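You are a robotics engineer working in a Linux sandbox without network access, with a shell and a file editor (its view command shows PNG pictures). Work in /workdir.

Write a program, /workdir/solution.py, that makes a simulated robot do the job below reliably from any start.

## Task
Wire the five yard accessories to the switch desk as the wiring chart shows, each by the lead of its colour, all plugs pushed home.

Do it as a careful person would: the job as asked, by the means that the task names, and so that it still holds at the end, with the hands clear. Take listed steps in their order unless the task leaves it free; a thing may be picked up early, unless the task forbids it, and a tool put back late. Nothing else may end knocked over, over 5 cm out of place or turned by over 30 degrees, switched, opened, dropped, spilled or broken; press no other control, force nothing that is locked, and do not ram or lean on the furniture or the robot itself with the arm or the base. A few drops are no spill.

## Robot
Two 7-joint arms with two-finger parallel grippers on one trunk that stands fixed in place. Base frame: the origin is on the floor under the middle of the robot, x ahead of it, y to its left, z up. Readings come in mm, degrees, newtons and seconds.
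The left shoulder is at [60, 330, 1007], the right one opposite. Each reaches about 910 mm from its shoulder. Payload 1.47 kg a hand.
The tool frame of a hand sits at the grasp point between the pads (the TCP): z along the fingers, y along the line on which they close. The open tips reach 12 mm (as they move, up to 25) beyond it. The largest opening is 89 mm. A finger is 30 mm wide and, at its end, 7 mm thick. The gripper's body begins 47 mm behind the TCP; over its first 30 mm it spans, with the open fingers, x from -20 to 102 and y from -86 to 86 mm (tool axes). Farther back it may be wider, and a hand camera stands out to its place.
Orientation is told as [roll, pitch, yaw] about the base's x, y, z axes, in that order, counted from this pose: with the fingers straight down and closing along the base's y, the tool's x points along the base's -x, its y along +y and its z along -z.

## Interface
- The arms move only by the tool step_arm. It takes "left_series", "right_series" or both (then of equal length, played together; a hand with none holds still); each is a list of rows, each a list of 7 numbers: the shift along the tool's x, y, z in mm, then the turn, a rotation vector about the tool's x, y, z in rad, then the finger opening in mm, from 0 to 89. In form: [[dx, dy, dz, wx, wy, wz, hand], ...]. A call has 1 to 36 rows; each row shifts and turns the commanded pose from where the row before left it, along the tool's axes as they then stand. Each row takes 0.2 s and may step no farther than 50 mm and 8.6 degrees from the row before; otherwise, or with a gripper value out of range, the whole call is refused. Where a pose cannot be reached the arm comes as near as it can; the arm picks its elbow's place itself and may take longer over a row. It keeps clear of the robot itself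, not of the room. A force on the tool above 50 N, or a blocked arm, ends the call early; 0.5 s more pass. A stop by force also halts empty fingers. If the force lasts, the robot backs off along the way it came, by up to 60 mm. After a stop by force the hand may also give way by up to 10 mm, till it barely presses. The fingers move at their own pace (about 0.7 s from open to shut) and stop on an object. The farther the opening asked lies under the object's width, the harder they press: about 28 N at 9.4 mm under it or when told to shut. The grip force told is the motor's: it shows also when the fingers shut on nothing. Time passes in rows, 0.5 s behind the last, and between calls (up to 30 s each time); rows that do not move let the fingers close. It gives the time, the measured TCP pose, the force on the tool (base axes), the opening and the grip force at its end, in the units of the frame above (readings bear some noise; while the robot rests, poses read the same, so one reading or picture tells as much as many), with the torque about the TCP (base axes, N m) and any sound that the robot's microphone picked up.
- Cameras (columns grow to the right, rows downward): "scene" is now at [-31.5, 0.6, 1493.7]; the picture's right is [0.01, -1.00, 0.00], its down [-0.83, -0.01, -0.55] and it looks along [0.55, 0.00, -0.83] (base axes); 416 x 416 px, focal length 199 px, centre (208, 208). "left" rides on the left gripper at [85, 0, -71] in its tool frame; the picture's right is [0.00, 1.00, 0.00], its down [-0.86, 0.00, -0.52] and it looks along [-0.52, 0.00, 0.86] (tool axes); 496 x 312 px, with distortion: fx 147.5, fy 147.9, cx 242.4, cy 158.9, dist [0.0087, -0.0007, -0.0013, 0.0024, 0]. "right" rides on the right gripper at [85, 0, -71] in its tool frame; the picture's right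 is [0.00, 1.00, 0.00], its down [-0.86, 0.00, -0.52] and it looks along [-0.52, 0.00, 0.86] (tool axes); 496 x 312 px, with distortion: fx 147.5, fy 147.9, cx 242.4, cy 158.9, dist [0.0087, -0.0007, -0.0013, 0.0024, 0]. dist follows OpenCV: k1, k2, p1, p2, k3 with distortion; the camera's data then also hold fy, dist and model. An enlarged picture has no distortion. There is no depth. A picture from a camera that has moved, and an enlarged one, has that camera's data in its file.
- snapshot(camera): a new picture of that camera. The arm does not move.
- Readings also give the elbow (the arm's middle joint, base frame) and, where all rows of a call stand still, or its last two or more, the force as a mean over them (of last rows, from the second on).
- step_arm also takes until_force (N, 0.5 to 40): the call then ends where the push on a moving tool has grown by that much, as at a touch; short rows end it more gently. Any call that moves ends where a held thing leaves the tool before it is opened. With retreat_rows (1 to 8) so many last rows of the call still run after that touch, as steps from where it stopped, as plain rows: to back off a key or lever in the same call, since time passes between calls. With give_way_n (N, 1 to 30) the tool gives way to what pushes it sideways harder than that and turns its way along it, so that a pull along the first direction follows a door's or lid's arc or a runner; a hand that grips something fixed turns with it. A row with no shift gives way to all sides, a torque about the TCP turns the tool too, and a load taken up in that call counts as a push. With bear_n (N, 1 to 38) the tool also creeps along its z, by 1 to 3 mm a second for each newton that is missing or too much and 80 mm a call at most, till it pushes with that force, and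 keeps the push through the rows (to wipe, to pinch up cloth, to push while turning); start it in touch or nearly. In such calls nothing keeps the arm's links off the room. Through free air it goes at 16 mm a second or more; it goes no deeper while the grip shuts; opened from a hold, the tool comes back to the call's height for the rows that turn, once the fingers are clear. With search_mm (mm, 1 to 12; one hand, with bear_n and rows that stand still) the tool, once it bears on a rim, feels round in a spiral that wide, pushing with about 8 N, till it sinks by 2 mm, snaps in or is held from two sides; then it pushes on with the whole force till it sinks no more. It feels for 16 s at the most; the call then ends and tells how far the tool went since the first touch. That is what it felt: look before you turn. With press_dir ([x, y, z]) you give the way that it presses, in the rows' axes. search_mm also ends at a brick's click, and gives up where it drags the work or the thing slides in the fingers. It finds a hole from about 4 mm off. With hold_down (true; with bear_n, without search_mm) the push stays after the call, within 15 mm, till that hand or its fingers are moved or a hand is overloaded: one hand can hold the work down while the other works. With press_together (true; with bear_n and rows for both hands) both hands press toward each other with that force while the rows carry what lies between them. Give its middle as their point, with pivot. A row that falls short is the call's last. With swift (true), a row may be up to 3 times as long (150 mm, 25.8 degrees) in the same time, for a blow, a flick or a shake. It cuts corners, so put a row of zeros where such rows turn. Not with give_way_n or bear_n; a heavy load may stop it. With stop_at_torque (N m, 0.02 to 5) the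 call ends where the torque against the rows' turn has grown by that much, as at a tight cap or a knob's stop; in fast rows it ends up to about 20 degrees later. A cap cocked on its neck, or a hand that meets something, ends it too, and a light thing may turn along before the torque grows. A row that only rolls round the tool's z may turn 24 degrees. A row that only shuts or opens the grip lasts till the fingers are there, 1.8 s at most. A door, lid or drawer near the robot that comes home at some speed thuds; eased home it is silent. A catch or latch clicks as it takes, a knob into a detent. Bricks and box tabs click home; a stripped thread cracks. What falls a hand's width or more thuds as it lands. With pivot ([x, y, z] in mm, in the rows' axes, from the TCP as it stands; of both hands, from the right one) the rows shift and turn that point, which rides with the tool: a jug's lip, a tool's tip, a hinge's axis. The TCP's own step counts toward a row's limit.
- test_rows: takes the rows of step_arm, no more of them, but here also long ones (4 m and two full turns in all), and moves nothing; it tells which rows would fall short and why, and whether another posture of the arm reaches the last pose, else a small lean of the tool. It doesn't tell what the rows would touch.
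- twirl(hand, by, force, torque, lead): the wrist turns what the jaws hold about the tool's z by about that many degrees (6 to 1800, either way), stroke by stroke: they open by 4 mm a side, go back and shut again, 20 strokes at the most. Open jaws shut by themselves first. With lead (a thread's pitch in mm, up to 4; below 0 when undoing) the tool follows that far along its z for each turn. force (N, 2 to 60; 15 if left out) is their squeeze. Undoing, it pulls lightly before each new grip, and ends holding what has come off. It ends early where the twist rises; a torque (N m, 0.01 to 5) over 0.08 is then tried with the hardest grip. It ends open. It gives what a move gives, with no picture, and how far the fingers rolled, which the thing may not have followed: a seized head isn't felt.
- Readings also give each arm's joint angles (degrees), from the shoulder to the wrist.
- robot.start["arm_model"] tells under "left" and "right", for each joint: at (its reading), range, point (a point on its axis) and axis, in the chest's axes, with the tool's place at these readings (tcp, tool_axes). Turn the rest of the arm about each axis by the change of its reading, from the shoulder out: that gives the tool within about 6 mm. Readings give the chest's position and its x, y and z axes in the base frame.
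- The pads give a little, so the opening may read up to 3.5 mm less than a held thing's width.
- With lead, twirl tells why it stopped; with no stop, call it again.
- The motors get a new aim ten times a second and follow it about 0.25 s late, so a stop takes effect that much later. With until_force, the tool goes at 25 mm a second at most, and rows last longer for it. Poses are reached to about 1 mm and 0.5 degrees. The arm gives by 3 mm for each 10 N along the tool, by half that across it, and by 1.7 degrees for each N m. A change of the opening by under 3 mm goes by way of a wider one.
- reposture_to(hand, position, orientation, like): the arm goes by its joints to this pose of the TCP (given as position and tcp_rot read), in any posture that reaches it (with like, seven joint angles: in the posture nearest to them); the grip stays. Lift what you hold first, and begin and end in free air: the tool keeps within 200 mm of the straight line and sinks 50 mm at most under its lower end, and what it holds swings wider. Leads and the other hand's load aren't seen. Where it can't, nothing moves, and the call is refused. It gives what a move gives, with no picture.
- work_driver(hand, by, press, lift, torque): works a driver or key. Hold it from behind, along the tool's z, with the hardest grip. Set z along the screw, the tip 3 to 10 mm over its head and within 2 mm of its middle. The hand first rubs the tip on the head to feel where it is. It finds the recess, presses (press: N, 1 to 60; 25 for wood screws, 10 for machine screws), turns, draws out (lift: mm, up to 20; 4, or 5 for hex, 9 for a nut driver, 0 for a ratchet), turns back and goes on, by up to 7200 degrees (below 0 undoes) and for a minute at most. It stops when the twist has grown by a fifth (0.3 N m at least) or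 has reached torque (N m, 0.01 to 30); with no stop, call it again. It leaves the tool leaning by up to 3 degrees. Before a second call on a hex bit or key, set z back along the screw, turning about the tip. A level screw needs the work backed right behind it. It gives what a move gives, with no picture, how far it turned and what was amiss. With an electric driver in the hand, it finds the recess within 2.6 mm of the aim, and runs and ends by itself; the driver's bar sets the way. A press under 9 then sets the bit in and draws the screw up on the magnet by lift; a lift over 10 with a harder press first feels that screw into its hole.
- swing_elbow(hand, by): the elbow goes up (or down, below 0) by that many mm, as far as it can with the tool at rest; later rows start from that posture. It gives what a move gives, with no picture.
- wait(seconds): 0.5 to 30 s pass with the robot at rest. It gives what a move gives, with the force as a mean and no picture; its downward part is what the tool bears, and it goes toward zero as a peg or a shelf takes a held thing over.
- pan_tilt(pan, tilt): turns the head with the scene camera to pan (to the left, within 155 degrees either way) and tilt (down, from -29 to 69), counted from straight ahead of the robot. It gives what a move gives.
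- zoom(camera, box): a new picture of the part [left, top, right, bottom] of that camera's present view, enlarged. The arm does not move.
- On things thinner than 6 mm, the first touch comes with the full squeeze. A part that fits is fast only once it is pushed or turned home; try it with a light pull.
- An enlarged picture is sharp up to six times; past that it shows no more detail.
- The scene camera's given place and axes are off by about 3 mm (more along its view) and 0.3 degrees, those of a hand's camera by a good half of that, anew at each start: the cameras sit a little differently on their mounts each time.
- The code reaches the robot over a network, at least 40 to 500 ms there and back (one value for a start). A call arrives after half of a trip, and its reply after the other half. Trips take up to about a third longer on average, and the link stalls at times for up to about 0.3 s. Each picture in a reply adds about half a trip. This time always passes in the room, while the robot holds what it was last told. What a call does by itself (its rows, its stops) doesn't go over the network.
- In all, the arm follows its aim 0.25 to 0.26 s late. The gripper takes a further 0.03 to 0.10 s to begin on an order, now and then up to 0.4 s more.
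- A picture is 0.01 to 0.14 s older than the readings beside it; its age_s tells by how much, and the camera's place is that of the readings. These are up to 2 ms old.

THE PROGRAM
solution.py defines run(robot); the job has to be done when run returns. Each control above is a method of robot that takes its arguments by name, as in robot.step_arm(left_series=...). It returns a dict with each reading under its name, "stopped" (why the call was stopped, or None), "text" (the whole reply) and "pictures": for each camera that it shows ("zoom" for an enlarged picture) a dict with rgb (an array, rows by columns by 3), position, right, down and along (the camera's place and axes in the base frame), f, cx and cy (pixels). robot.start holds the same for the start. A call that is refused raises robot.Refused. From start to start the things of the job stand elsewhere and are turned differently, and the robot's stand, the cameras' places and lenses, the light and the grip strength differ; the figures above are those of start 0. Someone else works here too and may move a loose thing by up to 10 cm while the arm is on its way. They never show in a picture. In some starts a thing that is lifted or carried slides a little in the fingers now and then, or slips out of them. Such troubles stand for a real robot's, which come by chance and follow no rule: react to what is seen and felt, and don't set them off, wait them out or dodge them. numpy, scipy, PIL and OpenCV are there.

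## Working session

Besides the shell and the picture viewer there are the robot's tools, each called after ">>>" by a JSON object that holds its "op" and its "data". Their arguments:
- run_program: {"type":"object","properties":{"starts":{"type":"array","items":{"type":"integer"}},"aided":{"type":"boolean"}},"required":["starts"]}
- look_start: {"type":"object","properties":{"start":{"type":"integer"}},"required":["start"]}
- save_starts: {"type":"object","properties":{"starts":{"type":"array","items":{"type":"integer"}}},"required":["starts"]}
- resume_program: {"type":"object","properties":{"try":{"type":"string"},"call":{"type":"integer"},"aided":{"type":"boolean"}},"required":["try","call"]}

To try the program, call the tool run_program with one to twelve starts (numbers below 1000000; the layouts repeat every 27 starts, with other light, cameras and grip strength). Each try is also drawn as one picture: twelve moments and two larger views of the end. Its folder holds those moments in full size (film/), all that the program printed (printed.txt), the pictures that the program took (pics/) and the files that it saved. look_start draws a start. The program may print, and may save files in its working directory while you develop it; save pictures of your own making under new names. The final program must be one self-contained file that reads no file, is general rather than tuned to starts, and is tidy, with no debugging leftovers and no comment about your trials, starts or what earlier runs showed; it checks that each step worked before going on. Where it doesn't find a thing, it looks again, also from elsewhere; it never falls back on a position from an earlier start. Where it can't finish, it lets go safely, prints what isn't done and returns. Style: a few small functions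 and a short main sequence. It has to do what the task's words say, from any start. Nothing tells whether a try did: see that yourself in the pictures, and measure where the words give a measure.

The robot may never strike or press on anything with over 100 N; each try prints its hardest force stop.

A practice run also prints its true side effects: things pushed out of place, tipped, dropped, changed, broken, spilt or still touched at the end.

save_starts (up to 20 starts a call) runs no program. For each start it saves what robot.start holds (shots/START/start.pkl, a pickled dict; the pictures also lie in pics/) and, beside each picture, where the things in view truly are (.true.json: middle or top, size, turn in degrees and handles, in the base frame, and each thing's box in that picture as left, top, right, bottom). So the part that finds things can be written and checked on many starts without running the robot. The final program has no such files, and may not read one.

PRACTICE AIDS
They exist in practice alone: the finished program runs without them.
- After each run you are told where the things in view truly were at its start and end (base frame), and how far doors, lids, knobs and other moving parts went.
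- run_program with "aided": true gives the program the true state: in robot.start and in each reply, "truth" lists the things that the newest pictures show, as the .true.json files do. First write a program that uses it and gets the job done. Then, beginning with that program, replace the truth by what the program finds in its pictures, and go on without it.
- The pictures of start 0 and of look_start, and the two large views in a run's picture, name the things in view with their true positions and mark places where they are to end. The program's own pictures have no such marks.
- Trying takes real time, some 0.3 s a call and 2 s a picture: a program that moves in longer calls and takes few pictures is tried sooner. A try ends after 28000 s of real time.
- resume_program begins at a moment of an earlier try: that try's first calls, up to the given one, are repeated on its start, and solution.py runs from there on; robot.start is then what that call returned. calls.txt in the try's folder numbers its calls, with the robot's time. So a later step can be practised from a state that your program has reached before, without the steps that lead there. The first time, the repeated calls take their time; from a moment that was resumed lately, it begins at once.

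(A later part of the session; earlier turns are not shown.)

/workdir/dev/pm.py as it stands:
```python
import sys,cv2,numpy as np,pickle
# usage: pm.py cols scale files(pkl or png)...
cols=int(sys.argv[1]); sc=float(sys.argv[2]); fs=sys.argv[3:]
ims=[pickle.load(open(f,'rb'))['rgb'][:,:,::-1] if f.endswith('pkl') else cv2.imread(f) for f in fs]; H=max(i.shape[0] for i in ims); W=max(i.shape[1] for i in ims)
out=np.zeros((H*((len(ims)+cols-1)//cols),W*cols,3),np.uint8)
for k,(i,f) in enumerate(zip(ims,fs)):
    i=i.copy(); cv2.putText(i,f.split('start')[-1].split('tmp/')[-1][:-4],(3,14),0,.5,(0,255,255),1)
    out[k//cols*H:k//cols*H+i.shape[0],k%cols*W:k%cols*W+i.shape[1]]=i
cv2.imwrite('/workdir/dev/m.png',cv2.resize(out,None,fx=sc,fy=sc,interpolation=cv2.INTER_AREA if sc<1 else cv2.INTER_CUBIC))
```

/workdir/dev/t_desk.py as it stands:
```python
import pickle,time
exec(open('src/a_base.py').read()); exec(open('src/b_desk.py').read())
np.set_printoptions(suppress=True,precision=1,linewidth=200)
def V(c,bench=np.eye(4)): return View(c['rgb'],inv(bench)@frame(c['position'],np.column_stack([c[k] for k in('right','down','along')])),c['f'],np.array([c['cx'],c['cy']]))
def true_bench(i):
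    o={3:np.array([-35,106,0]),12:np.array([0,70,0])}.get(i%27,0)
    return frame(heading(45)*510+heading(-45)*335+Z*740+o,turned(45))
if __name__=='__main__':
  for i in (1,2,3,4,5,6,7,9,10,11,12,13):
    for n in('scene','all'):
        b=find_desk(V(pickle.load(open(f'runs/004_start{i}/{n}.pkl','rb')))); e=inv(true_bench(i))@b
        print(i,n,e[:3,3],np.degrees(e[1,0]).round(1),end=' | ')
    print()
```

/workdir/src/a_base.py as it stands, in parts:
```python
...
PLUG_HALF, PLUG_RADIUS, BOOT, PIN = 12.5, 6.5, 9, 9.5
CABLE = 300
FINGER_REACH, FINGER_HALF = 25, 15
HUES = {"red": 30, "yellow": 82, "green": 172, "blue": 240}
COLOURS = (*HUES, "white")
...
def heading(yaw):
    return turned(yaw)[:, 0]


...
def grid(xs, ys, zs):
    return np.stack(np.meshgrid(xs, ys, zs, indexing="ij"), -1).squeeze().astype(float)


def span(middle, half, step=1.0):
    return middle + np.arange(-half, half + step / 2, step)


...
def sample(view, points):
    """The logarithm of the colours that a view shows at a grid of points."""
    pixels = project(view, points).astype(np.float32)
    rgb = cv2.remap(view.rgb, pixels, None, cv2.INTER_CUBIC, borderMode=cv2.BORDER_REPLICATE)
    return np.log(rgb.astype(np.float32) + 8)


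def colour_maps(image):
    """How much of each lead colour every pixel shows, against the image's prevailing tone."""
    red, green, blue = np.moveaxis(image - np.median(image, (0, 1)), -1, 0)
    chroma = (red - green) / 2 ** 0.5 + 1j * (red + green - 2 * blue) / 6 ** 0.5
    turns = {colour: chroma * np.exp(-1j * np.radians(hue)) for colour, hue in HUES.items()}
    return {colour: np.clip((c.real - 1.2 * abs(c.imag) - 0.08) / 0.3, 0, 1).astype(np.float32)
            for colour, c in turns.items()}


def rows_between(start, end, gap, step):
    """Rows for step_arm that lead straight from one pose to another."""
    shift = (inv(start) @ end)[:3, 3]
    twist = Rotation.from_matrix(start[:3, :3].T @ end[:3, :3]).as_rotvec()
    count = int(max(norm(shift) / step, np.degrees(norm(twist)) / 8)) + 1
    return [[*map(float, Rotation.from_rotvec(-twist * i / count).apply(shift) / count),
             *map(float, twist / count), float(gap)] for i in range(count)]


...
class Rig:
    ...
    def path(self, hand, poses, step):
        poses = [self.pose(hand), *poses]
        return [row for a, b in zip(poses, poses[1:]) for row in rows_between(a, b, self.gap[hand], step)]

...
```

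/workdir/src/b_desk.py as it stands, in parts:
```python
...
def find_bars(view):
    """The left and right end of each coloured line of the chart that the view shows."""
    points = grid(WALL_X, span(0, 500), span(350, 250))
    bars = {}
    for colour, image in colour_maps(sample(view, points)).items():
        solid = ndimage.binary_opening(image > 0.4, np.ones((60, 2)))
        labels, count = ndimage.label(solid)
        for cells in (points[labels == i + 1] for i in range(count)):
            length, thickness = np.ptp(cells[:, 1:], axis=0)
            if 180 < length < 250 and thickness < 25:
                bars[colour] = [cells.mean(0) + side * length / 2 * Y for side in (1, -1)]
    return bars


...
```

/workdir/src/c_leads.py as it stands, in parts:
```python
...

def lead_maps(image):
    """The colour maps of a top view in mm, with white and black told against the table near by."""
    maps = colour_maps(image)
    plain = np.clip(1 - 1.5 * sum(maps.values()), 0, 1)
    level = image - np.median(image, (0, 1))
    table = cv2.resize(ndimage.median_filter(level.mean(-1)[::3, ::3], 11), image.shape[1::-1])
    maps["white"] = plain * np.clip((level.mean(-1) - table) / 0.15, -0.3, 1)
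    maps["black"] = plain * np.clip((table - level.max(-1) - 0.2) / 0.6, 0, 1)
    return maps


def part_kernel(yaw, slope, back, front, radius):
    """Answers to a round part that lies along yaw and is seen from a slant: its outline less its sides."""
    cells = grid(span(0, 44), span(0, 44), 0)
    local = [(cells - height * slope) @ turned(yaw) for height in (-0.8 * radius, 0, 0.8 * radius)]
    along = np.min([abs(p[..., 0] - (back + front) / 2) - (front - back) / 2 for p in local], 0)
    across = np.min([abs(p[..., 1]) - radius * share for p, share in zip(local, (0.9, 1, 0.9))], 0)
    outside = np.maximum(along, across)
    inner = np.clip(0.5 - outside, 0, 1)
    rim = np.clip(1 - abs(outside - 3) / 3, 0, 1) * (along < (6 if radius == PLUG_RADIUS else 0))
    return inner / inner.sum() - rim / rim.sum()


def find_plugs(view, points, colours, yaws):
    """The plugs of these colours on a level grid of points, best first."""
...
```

```bash
cd /workdir; sed -i 's/^CABLE = 300/CABLE = 350/' src/a_base.py; cat >> src/c_leads.py <<'E'

def tail(plug):
    """Where the cable leaves a plug."""
    return plug.place - (PLUG_HALF + BOOT) * heading(plug.yaw)


def value_at(layer, points, places):
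    """The values of a map over a level grid of points at some places."""
    cells = np.moveaxis((places - points[0, 0])[..., :2], -1, 0)
    return ndimage.map_coordinates(layer, cells, order=1)


def cable_map(maps, colour):
    """Thin lines of one colour."""
    return cv2.morphologyEx(maps[colour], cv2.MORPH_TOPHAT, np.ones((9, 9), np.uint8))


def trace_cable(layer, points, first, second, step=5):
    """The course of the cable between two plugs: the smooth line of its length that runs most on the layer."""
    bends = np.radians([-24, -15, -8, -3, 0, 3, 8, 15, 24])
    paths, angles, scores = tail(first)[None, None], np.radians([first.yaw + 180]), np.zeros(1)
    for left in range(CABLE - step, -1, -step):
        parents = np.repeat(np.arange(len(paths)), len(bends))
        bend = np.tile(bends, len(paths))
        angles = angles[parents] + bend
        tips = paths[parents, -1] + step * np.column_stack([np.cos(angles), np.sin(angles), 0 * angles])
        too_far = np.maximum(0, norm(tips - tail(second), axis=1) - left - 10)
        scores = scores[parents] + value_at(layer, points, tips) - 3 * bend ** 2 - 0.05 * too_far
        order = np.argsort(-scores)
        states = np.column_stack([tips[order, :2] / 2, angles[order] * 6]).round()
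        keep = order[np.sort(np.unique(states, axis=0, return_index=True)[1])[:600]]
        paths = np.concatenate([paths[parents[keep]], tips[keep, None]], 1)
        angles, scores = angles[keep], scores[keep]
    return paths[0]

E
cat >> dev/t_plug.py <<'E'
if sys.argv[1:]==['t']:
  for i in (1,2,3,4,5,6,7,9,10,11,12,13):
    b=true_bench(i); v=V(pickle.load(open(f'runs/004_start{i}/all.pkl','rb')),b)
    pts=grid(span(-180,200),span(-50,380),PLUG_RADIUS); f=find_plugs(v,pts,COLOURS,range(-180,180,10))
    pts=grid(span(-180,200),span(-50,380),2); im=sample(v,pts); maps=lead_maps(im); out=np.clip(np.exp(im)-8,0,255).astype(np.uint8)[:,:,::-1].copy()
    o=[]
    for c in COLOURS:
        a,b_=[p for p in f if p.colour==c][:2]; t=time.time(); L=cable_map(maps,c); path=trace_cable(L,pts,a,b_); o.append((round(value_at(L,pts,path).mean(),2).item(),round(norm(path[-1]-tail(b_)))))
        for q in path: cv2.circle(out,tuple(int(x) for x in (q-pts[0,0])[1::-1].round()),1,(255,0,255),-1)
    print(i,o,round(time.time()-t,2)); cv2.imwrite(f'/tmp/lay{i:02}.png',out[::-1,::-1])
E
python3 dev/t_plug.py t; python3 dev/pm.py 3 .7 /tmp/lay*.png
```

```text
1 [(0.7300000190734863, 12), (0.6600000262260437, 7), (0.10000000149011612, 8), (0.47999998927116394, 10), (1.1299999952316284, 18)] 0.51
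2 [(0.8600000143051147, 15), (0.6600000262260437, 12), (0.03999999910593033, 11), (0.5899999737739563, 10), (1.1299999952316284, 13)] 0.52
3 [(0.46000000834465027, 9), (0.44999998807907104, 8), (0.0, 10), (0.1899999976158142, 9), (1.2899999618530273, 19)] 0.5
4 [(0.5199999809265137, 12), (0.3400000035762787, 9), (0.0, 13), (0.2199999988079071, 10), (1.1100000143051147, 9)] 0.51
5 [(0.75, 8), (0.5199999809265137, 12), (0.009999999776482582, 14), (0.23999999463558197, 7), (1.149999976158142, 14)] 0.49
6 [(0.5699999928474426, 12), (0.4000000059604645, 10), (0.0, 11), (0.25999999046325684, 9), (1.1100000143051147, 13)] 0.83
7 [(0.44999998807907104, 9), (0.38999998569488525, 9), (0.10999999940395355, 10), (0.28999999165534973, 7), (1.1399999856948853, 19)] 0.59
9 [(0.7799999713897705, 13), (0.7799999713897705, 14), (0.27000001072883606, 6), (0.7200000286102295, 12), (1.1299999952316284, 13)] 1.05
10 [(0.8600000143051147, 11), (0.6899999976158142, 12), (0.07000000029802322, 11), (0.5199999809265137, 10), (1.149999976158142, 15)] 0.5
11 [(0.5099999904632568, 7), (0.36000001430511475, 8), (0.0, 13), (0.1899999976158142, 4), (1.1200000047683716, 16)] 0.98
12 [(0.49000000953674316, 10), (0.3700000047683716, 8), (0.0, 12), (0.1899999976158142, 5), (1.1200000047683716, 13)] 1.28
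13 [(0.46000000834465027, 11), (0.38999998569488525, 10), (0.05999999865889549, 10), (0.18000000715255737, 6), (1.2899999618530273, 21)] 0.48
```

View /workdir/dev/m.png

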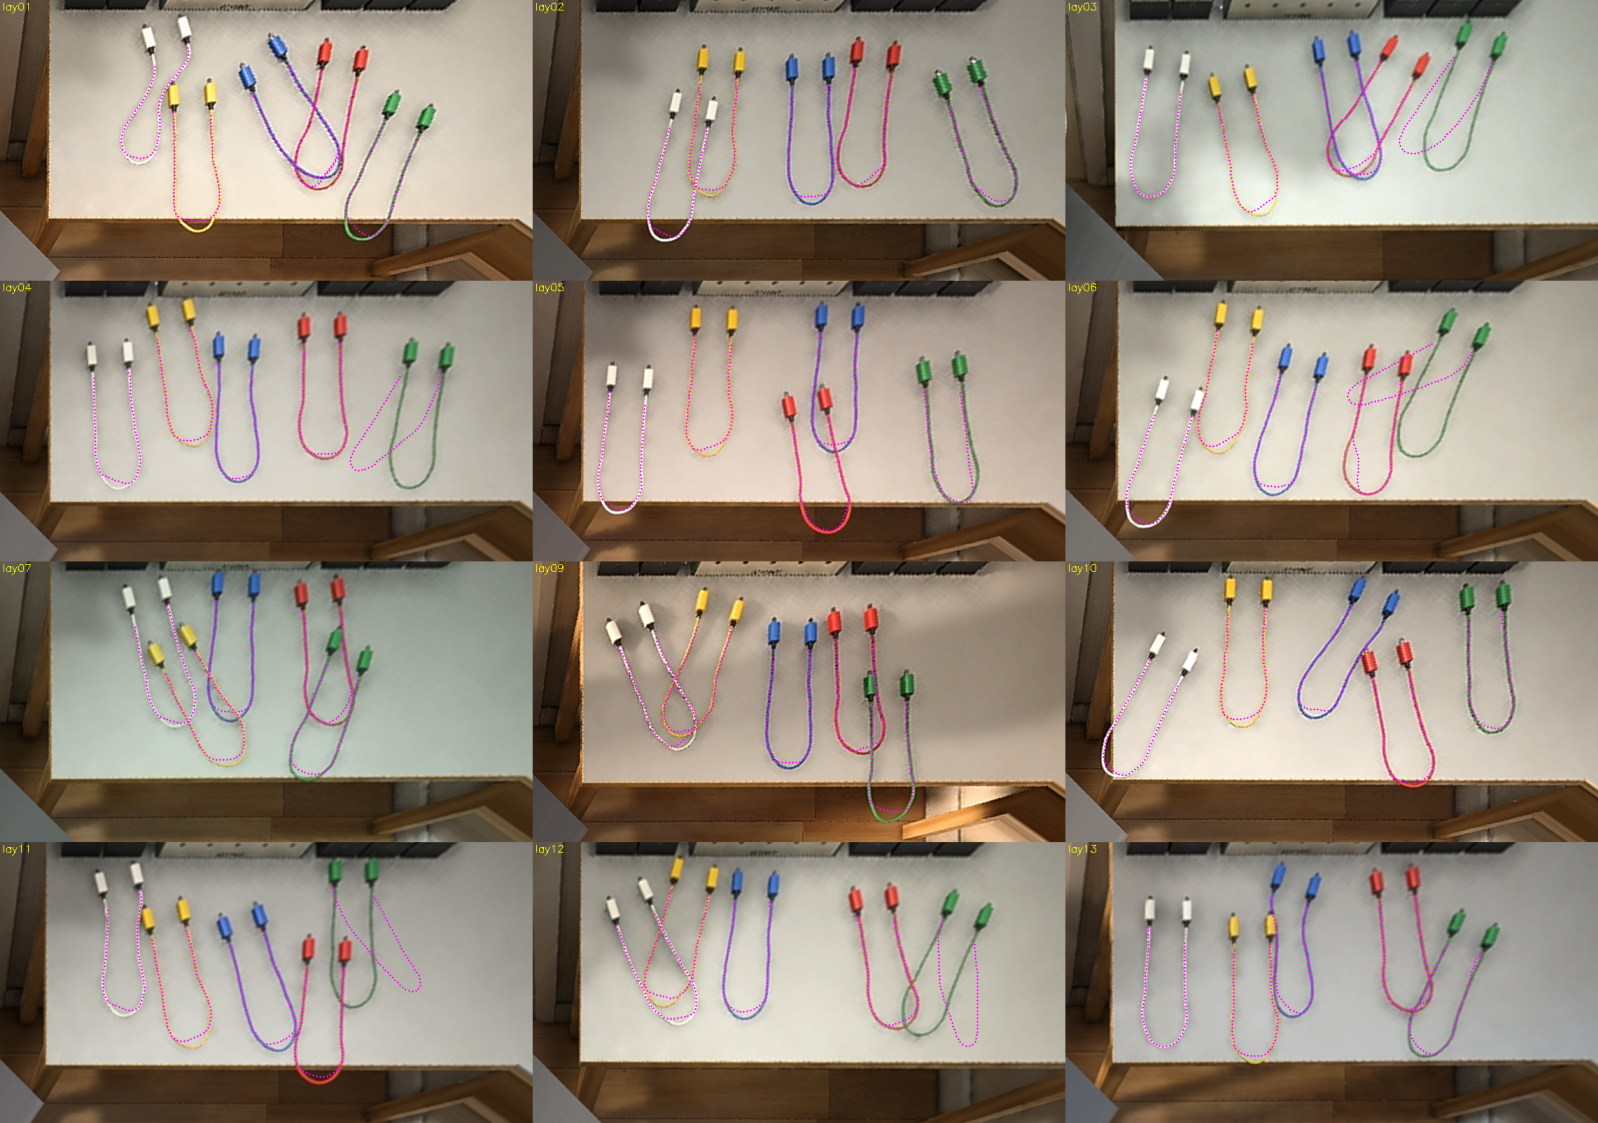

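```bash
cd /workdir; python3 - <<'E'
s=open('src/a_base.py').read()
a=s.index('def colour_maps'); b=s.index('def rows_between')
s=s[:a]+'''def colour_maps(image, strong=0.35):
    """How much of each lead colour, and of black, an image in mm shows against the ground near by."""
    ground = ndimage.median_filter(image[::4, ::4], (11, 11, 1))
    contrast = image - cv2.resize(ground, image.shape[1::-1])
    red, green, blue = np.moveaxis(contrast, -1, 0)
    chroma = (red - green) / 2 ** 0.5 + 1j * (red + green - 2 * blue) / 6 ** 0.5
    turns = {colour: chroma * np.complex64(np.exp(-1j * np.radians(hue))) for colour, hue in HUES.items()}
    maps = {colour: np.clip((c.real - 1.2 * abs(c.imag)) / strong - 0.2, 0, 1) for colour, c in turns.items()}
    plain = np.clip(1 - 1.5 * sum(maps.values()), 0, 1)
    maps["white"] = plain * np.clip(contrast.mean(-1) / 0.15, -0.3, 1)
    maps["black"] = plain * np.clip((-contrast.max(-1) - 0.2) / 0.6, 0, 1)
    return maps


'''+s[b:]
s=s.replace('CABLE = 350','CABLE = 375')
open('src/a_base.py','w').write(s)
s=open('src/c_leads.py').read()
a=s.index('def lead_maps'); b=s.index('def part_kernel')
s=s[:a]+s[b:]
s=s.replace('lead_maps','colour_maps')
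a=s.index('def cable_map'); b=s.index('def trace_cable')
s=s[:a]+'''def cable_maps(view, points):
    """The thin lines of each colour on a level grid of points."""
    maps = colour_maps(sample(view, points), strong=0.14)
    return {colour: np.clip(maps[colour], 0, 1) * (1 - cv2.blur(maps[colour], (15, 15)).clip(0, 1)) for colour in COLOURS}


'''+s[b:]
s=s.replace("- left - 10)","- left - 15)")
open('src/c_leads.py','w').write(s)
s=open('src/b_desk.py').read()
s=s.replace('''    for colour, image in colour_maps(sample(view, points)).items():
        solid = ndimage.binary_opening(image > 0.4''','''    maps = colour_maps(sample(view, points))
    for colour in HUES:
        solid = ndimage.binary_opening(maps[colour] > 0.4''')
open('src/b_desk.py','w').write(s)
s=open('dev/t_plug.py').read()
s=s.replace("maps=lead_maps(im)","maps=cable_maps(v,pts)").replace("L=cable_map(maps,c)","L=maps[c]").replace("round(value_at(L,pts,path).mean(),2).item()","int(100*value_at(L,pts,path).mean())")
open('dev/t_plug.py','w').write(s)
E
python3 dev/t_fit.py runs/014_start34 2>&1 | tail -12 | tr '\n' ' '; python3 dev/t_plug.py t; python3 dev/pm.py 3 .7 /tmp/lay*.png
```

```text
1 True 2 True 3 True 4 True 5 True 6 True 7 True 9 True 10 True 11 True 12 True 13 True 1 [(57, 4), (57, 8), (45, 6), (53, 9), (76, 3)] 0.55
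2 [(53, 3), (54, 4), (28, 9), (61, 5), (76, 47)] 0.57
3 [(53, 6), (60, 4), (21, 6), (53, 10), (91, 5)] 0.53
4 [(53, 9), (58, 10), (13, 10), (60, 11), (89, 7)] 0.72
5 [(57, 6), (55, 2), (16, 9), (51, 7), (73, 26)] 0.9
6 [(57, 4), (58, 3), (13, 7), (64, 4), (70, 43)] 0.55
7 [(48, 5), (52, 3), (37, 2), (66, 4), (84, 4)] 0.59
9 [(49, 10), (51, 3), (49, 9), (57, 5), (78, 2)] 1.09
10 [(54, 5), (52, 2), (29, 8), (62, 3), (62, 25)] 0.58
11 [(55, 5), (57, 4), (19, 11), (54, 9), (87, 2)] 0.64
12 [(53, 9), (58, 3), (15, 16), (57, 7), (85, 6)] 0.83
13 [(52, 7), (60, 1), (26, 8), (48, 7), (92, 4)] 0.66
```

View /workdir/dev/m.png

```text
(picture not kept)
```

```bash
cd /workdir; python3 - <<'E'
s=open('src/a_base.py').read()
a=s.index('def colour_maps'); b=s.index('def rows_between')
s=s[:a]+'''def hue_share(contrast, hue, strong):
    red, green, blue = np.moveaxis(contrast, -1, 0)
    chroma = ((red - green) / 2 ** 0.5 + 1j * (red + green - 2 * blue) / 6 ** 0.5) * np.exp(-1j * np.radians(hue))
    return np.clip((chroma.real - 1.2 * abs(chroma.imag)) / strong - 0.2, 0, 1).astype(np.float32)


def colour_maps(image, strong=0.35):
    """How much of each lead colour, and of black, an image in mm shows against its prevailing and its local tone."""
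    ground = ndimage.median_filter(image[::4, ::4], (11, 11, 1))
    overall, local = image - np.median(ground, (0, 1)), image - cv2.resize(ground, image.shape[1::-1])
    maps = {colour: np.minimum(hue_share(overall, hue, strong), hue_share(local, hue, strong))
            for colour, hue in HUES.items()}
    plain = np.clip(1 - 1.5 * sum(maps.values()), 0, 1)
    maps["white"] = plain * np.clip(local.mean(-1) / 0.15, -0.3, 1)
    maps["black"] = plain * np.clip((-local.max(-1) - 0.2) / 0.6, 0, 1)
    return maps


'''+s[b:]
open('src/a_base.py','w').write(s)
s=open('src/c_leads.py').read()
a=s.index('def cable_maps'); b=s.index('def trace_cable')
s=s[:a]+'''def cable_maps(view, points):
    """The thin lines of each colour on a level grid of points."""
    image = sample(view, points)
    maps = colour_maps(image, strong=0.14)
    ridge = cv2.morphologyEx(cv2.GaussianBlur(image[..., 2], (0, 0), 0.7), cv2.MORPH_TOPHAT, np.ones((7, 7), np.uint8))
    maps["white"] = np.clip(np.minimum(maps["white"], ridge / 0.1), 0, 1)
    return {colour: maps[colour] * (1 - cv2.blur(maps[colour], (15, 15))) for colour in COLOURS}


'''+s[b:]
open('src/c_leads.py','w').write(s)
E
python3 dev/t_plug.py t; python3 dev/t_plug.py s
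```

```text
1 [(59, 2), (57, 9), (30, 3), (53, 9), (67, 3)] 0.53
2 [(55, 5), (55, 3), (28, 9), (61, 5), (72, 3)] 0.57
3 [(54, 5), (61, 4), (21, 6), (53, 10), (76, 5)] 0.55
4 [(56, 9), (60, 6), (13, 10), (60, 11), (74, 8)] 0.54
5 [(59, 6), (56, 1), (14, 9), (52, 7), (70, 1)] 0.55
6 [(61, 4), (60, 1), (13, 7), (64, 4), (70, 4)] 0.92
7 [(49, 9), (52, 3), (33, 5), (66, 4), (71, 4)] 1.16
9 [(54, 10), (53, 2), (29, 3), (57, 5), (67, 2)] 0.56
10 [(57, 6), (53, 2), (29, 8), (63, 3), (59, 1)] 0.69
11 [(57, 5), (58, 4), (16, 6), (54, 9), (74, 2)] 0.58
12 [(53, 9), (58, 3), (13, 15), (57, 7), (71, 8)] 0.57
13 [(52, 6), (61, 3), (25, 8), (48, 7), (76, 4)] 0.52
1 r1.20 r1.18 y1.12 y1.08 g1.00 g0.98 b1.37 b1.21 w1.42 w1.59 | false ['w0.82@-292,-242', 'w0.81@-291,97', 'w0.80@-291,7', 'w0.75@-291,159']
2 r1.15 r1.15 y1.09 y1.10 g1.09 g1.13 b1.36 b1.04 w1.55 w1.67 | false ['w0.84@-174,86', 'w0.81@-292,-309', 'w0.79@-292,-59', 'w0.76@-291,-337']
3 r1.03 r1.02 y1.19 y1.23 g0.88 g0.93 b1.15 b0.94 w1.78 w1.69 | false ['b0.94@-47,-81', 'w0.87@-10,-225', 'w0.82@-102,219', 'w0.78@-10,-277']
4 r1.07 r1.16 y1.16 y1.14 g0.90 g0.94 b1.20 b1.13 w1.63 w1.61 | false ['w0.90@-9,114', 'w0.82@-120,146', 'w0.77@-295,258', 'w0.77@-294,-256']
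5 r1.37 r1.01 y1.20 y1.07 g1.01 g1.01 b1.24 b1.09 w1.60 w1.61 | false ['b0.92@-32,-80', 'w0.82@-295,-239', 'w0.80@-296,-308', 'w0.76@-295,157']
6 r1.09 r1.13 y1.18 y1.12 g0.89 g0.92 b1.15 b1.14 w1.69 w1.71 | false ['w0.87@-296,-86', 'w0.84@-10,246', 'w0.83@-281,248', 'w0.79@-292,6']
7 r1.13 r1.19 y1.18 y1.22 g0.89 g0.95 b1.20 b1.16 w1.75 w1.78 | false ['w0.86@-57,88', 'w0.84@-287,-105', 'w0.83@-69,139', 'w0.80@-288,2']
9 r1.20 r1.17 y0.94 y0.97 g0.91 g0.91 b1.34 b1.37 w1.63 w1.56 | false ['w0.85@-310,-296', 'w0.79@-294,-27', 'w0.74@-310,-316', 'w0.72@-293,-190']
10 r1.25 r1.29 y1.10 y1.17 g0.99 g1.00 b0.72 b1.07 w1.64 w1.54 | false ['w0.80@-291,158', 'w0.79@-292,-128', 'w0.78@-310,204', 'w0.78@-292,-206']
11 r1.07 r1.14 y1.17 y1.24 g0.79 g0.77 b1.16 b1.19 w1.61 w1.69 | false ['w0.90@-75,179', 'w0.88@-13,-223', 'w0.85@-14,-171', 'w0.84@-297,-68']
12 r1.15 r1.14 y0.94 y1.09 g0.90 g0.91 b1.15 b1.16 w1.51 w1.47 | false ['w0.81@-10,148', 'w0.79@-83,155', 'w0.74@-113,206', 'w0.73@-5,-232']
13 r1.07 r1.18 y1.23 y1.29 g0.86 g0.89 b1.12 b1.16 w1.81 w1.70 | false ['w0.88@-292,-152', 'w0.87@-291,-212', 'w0.82@-291,-362', 'w0.82@-292,66']
3.65421462059021
```

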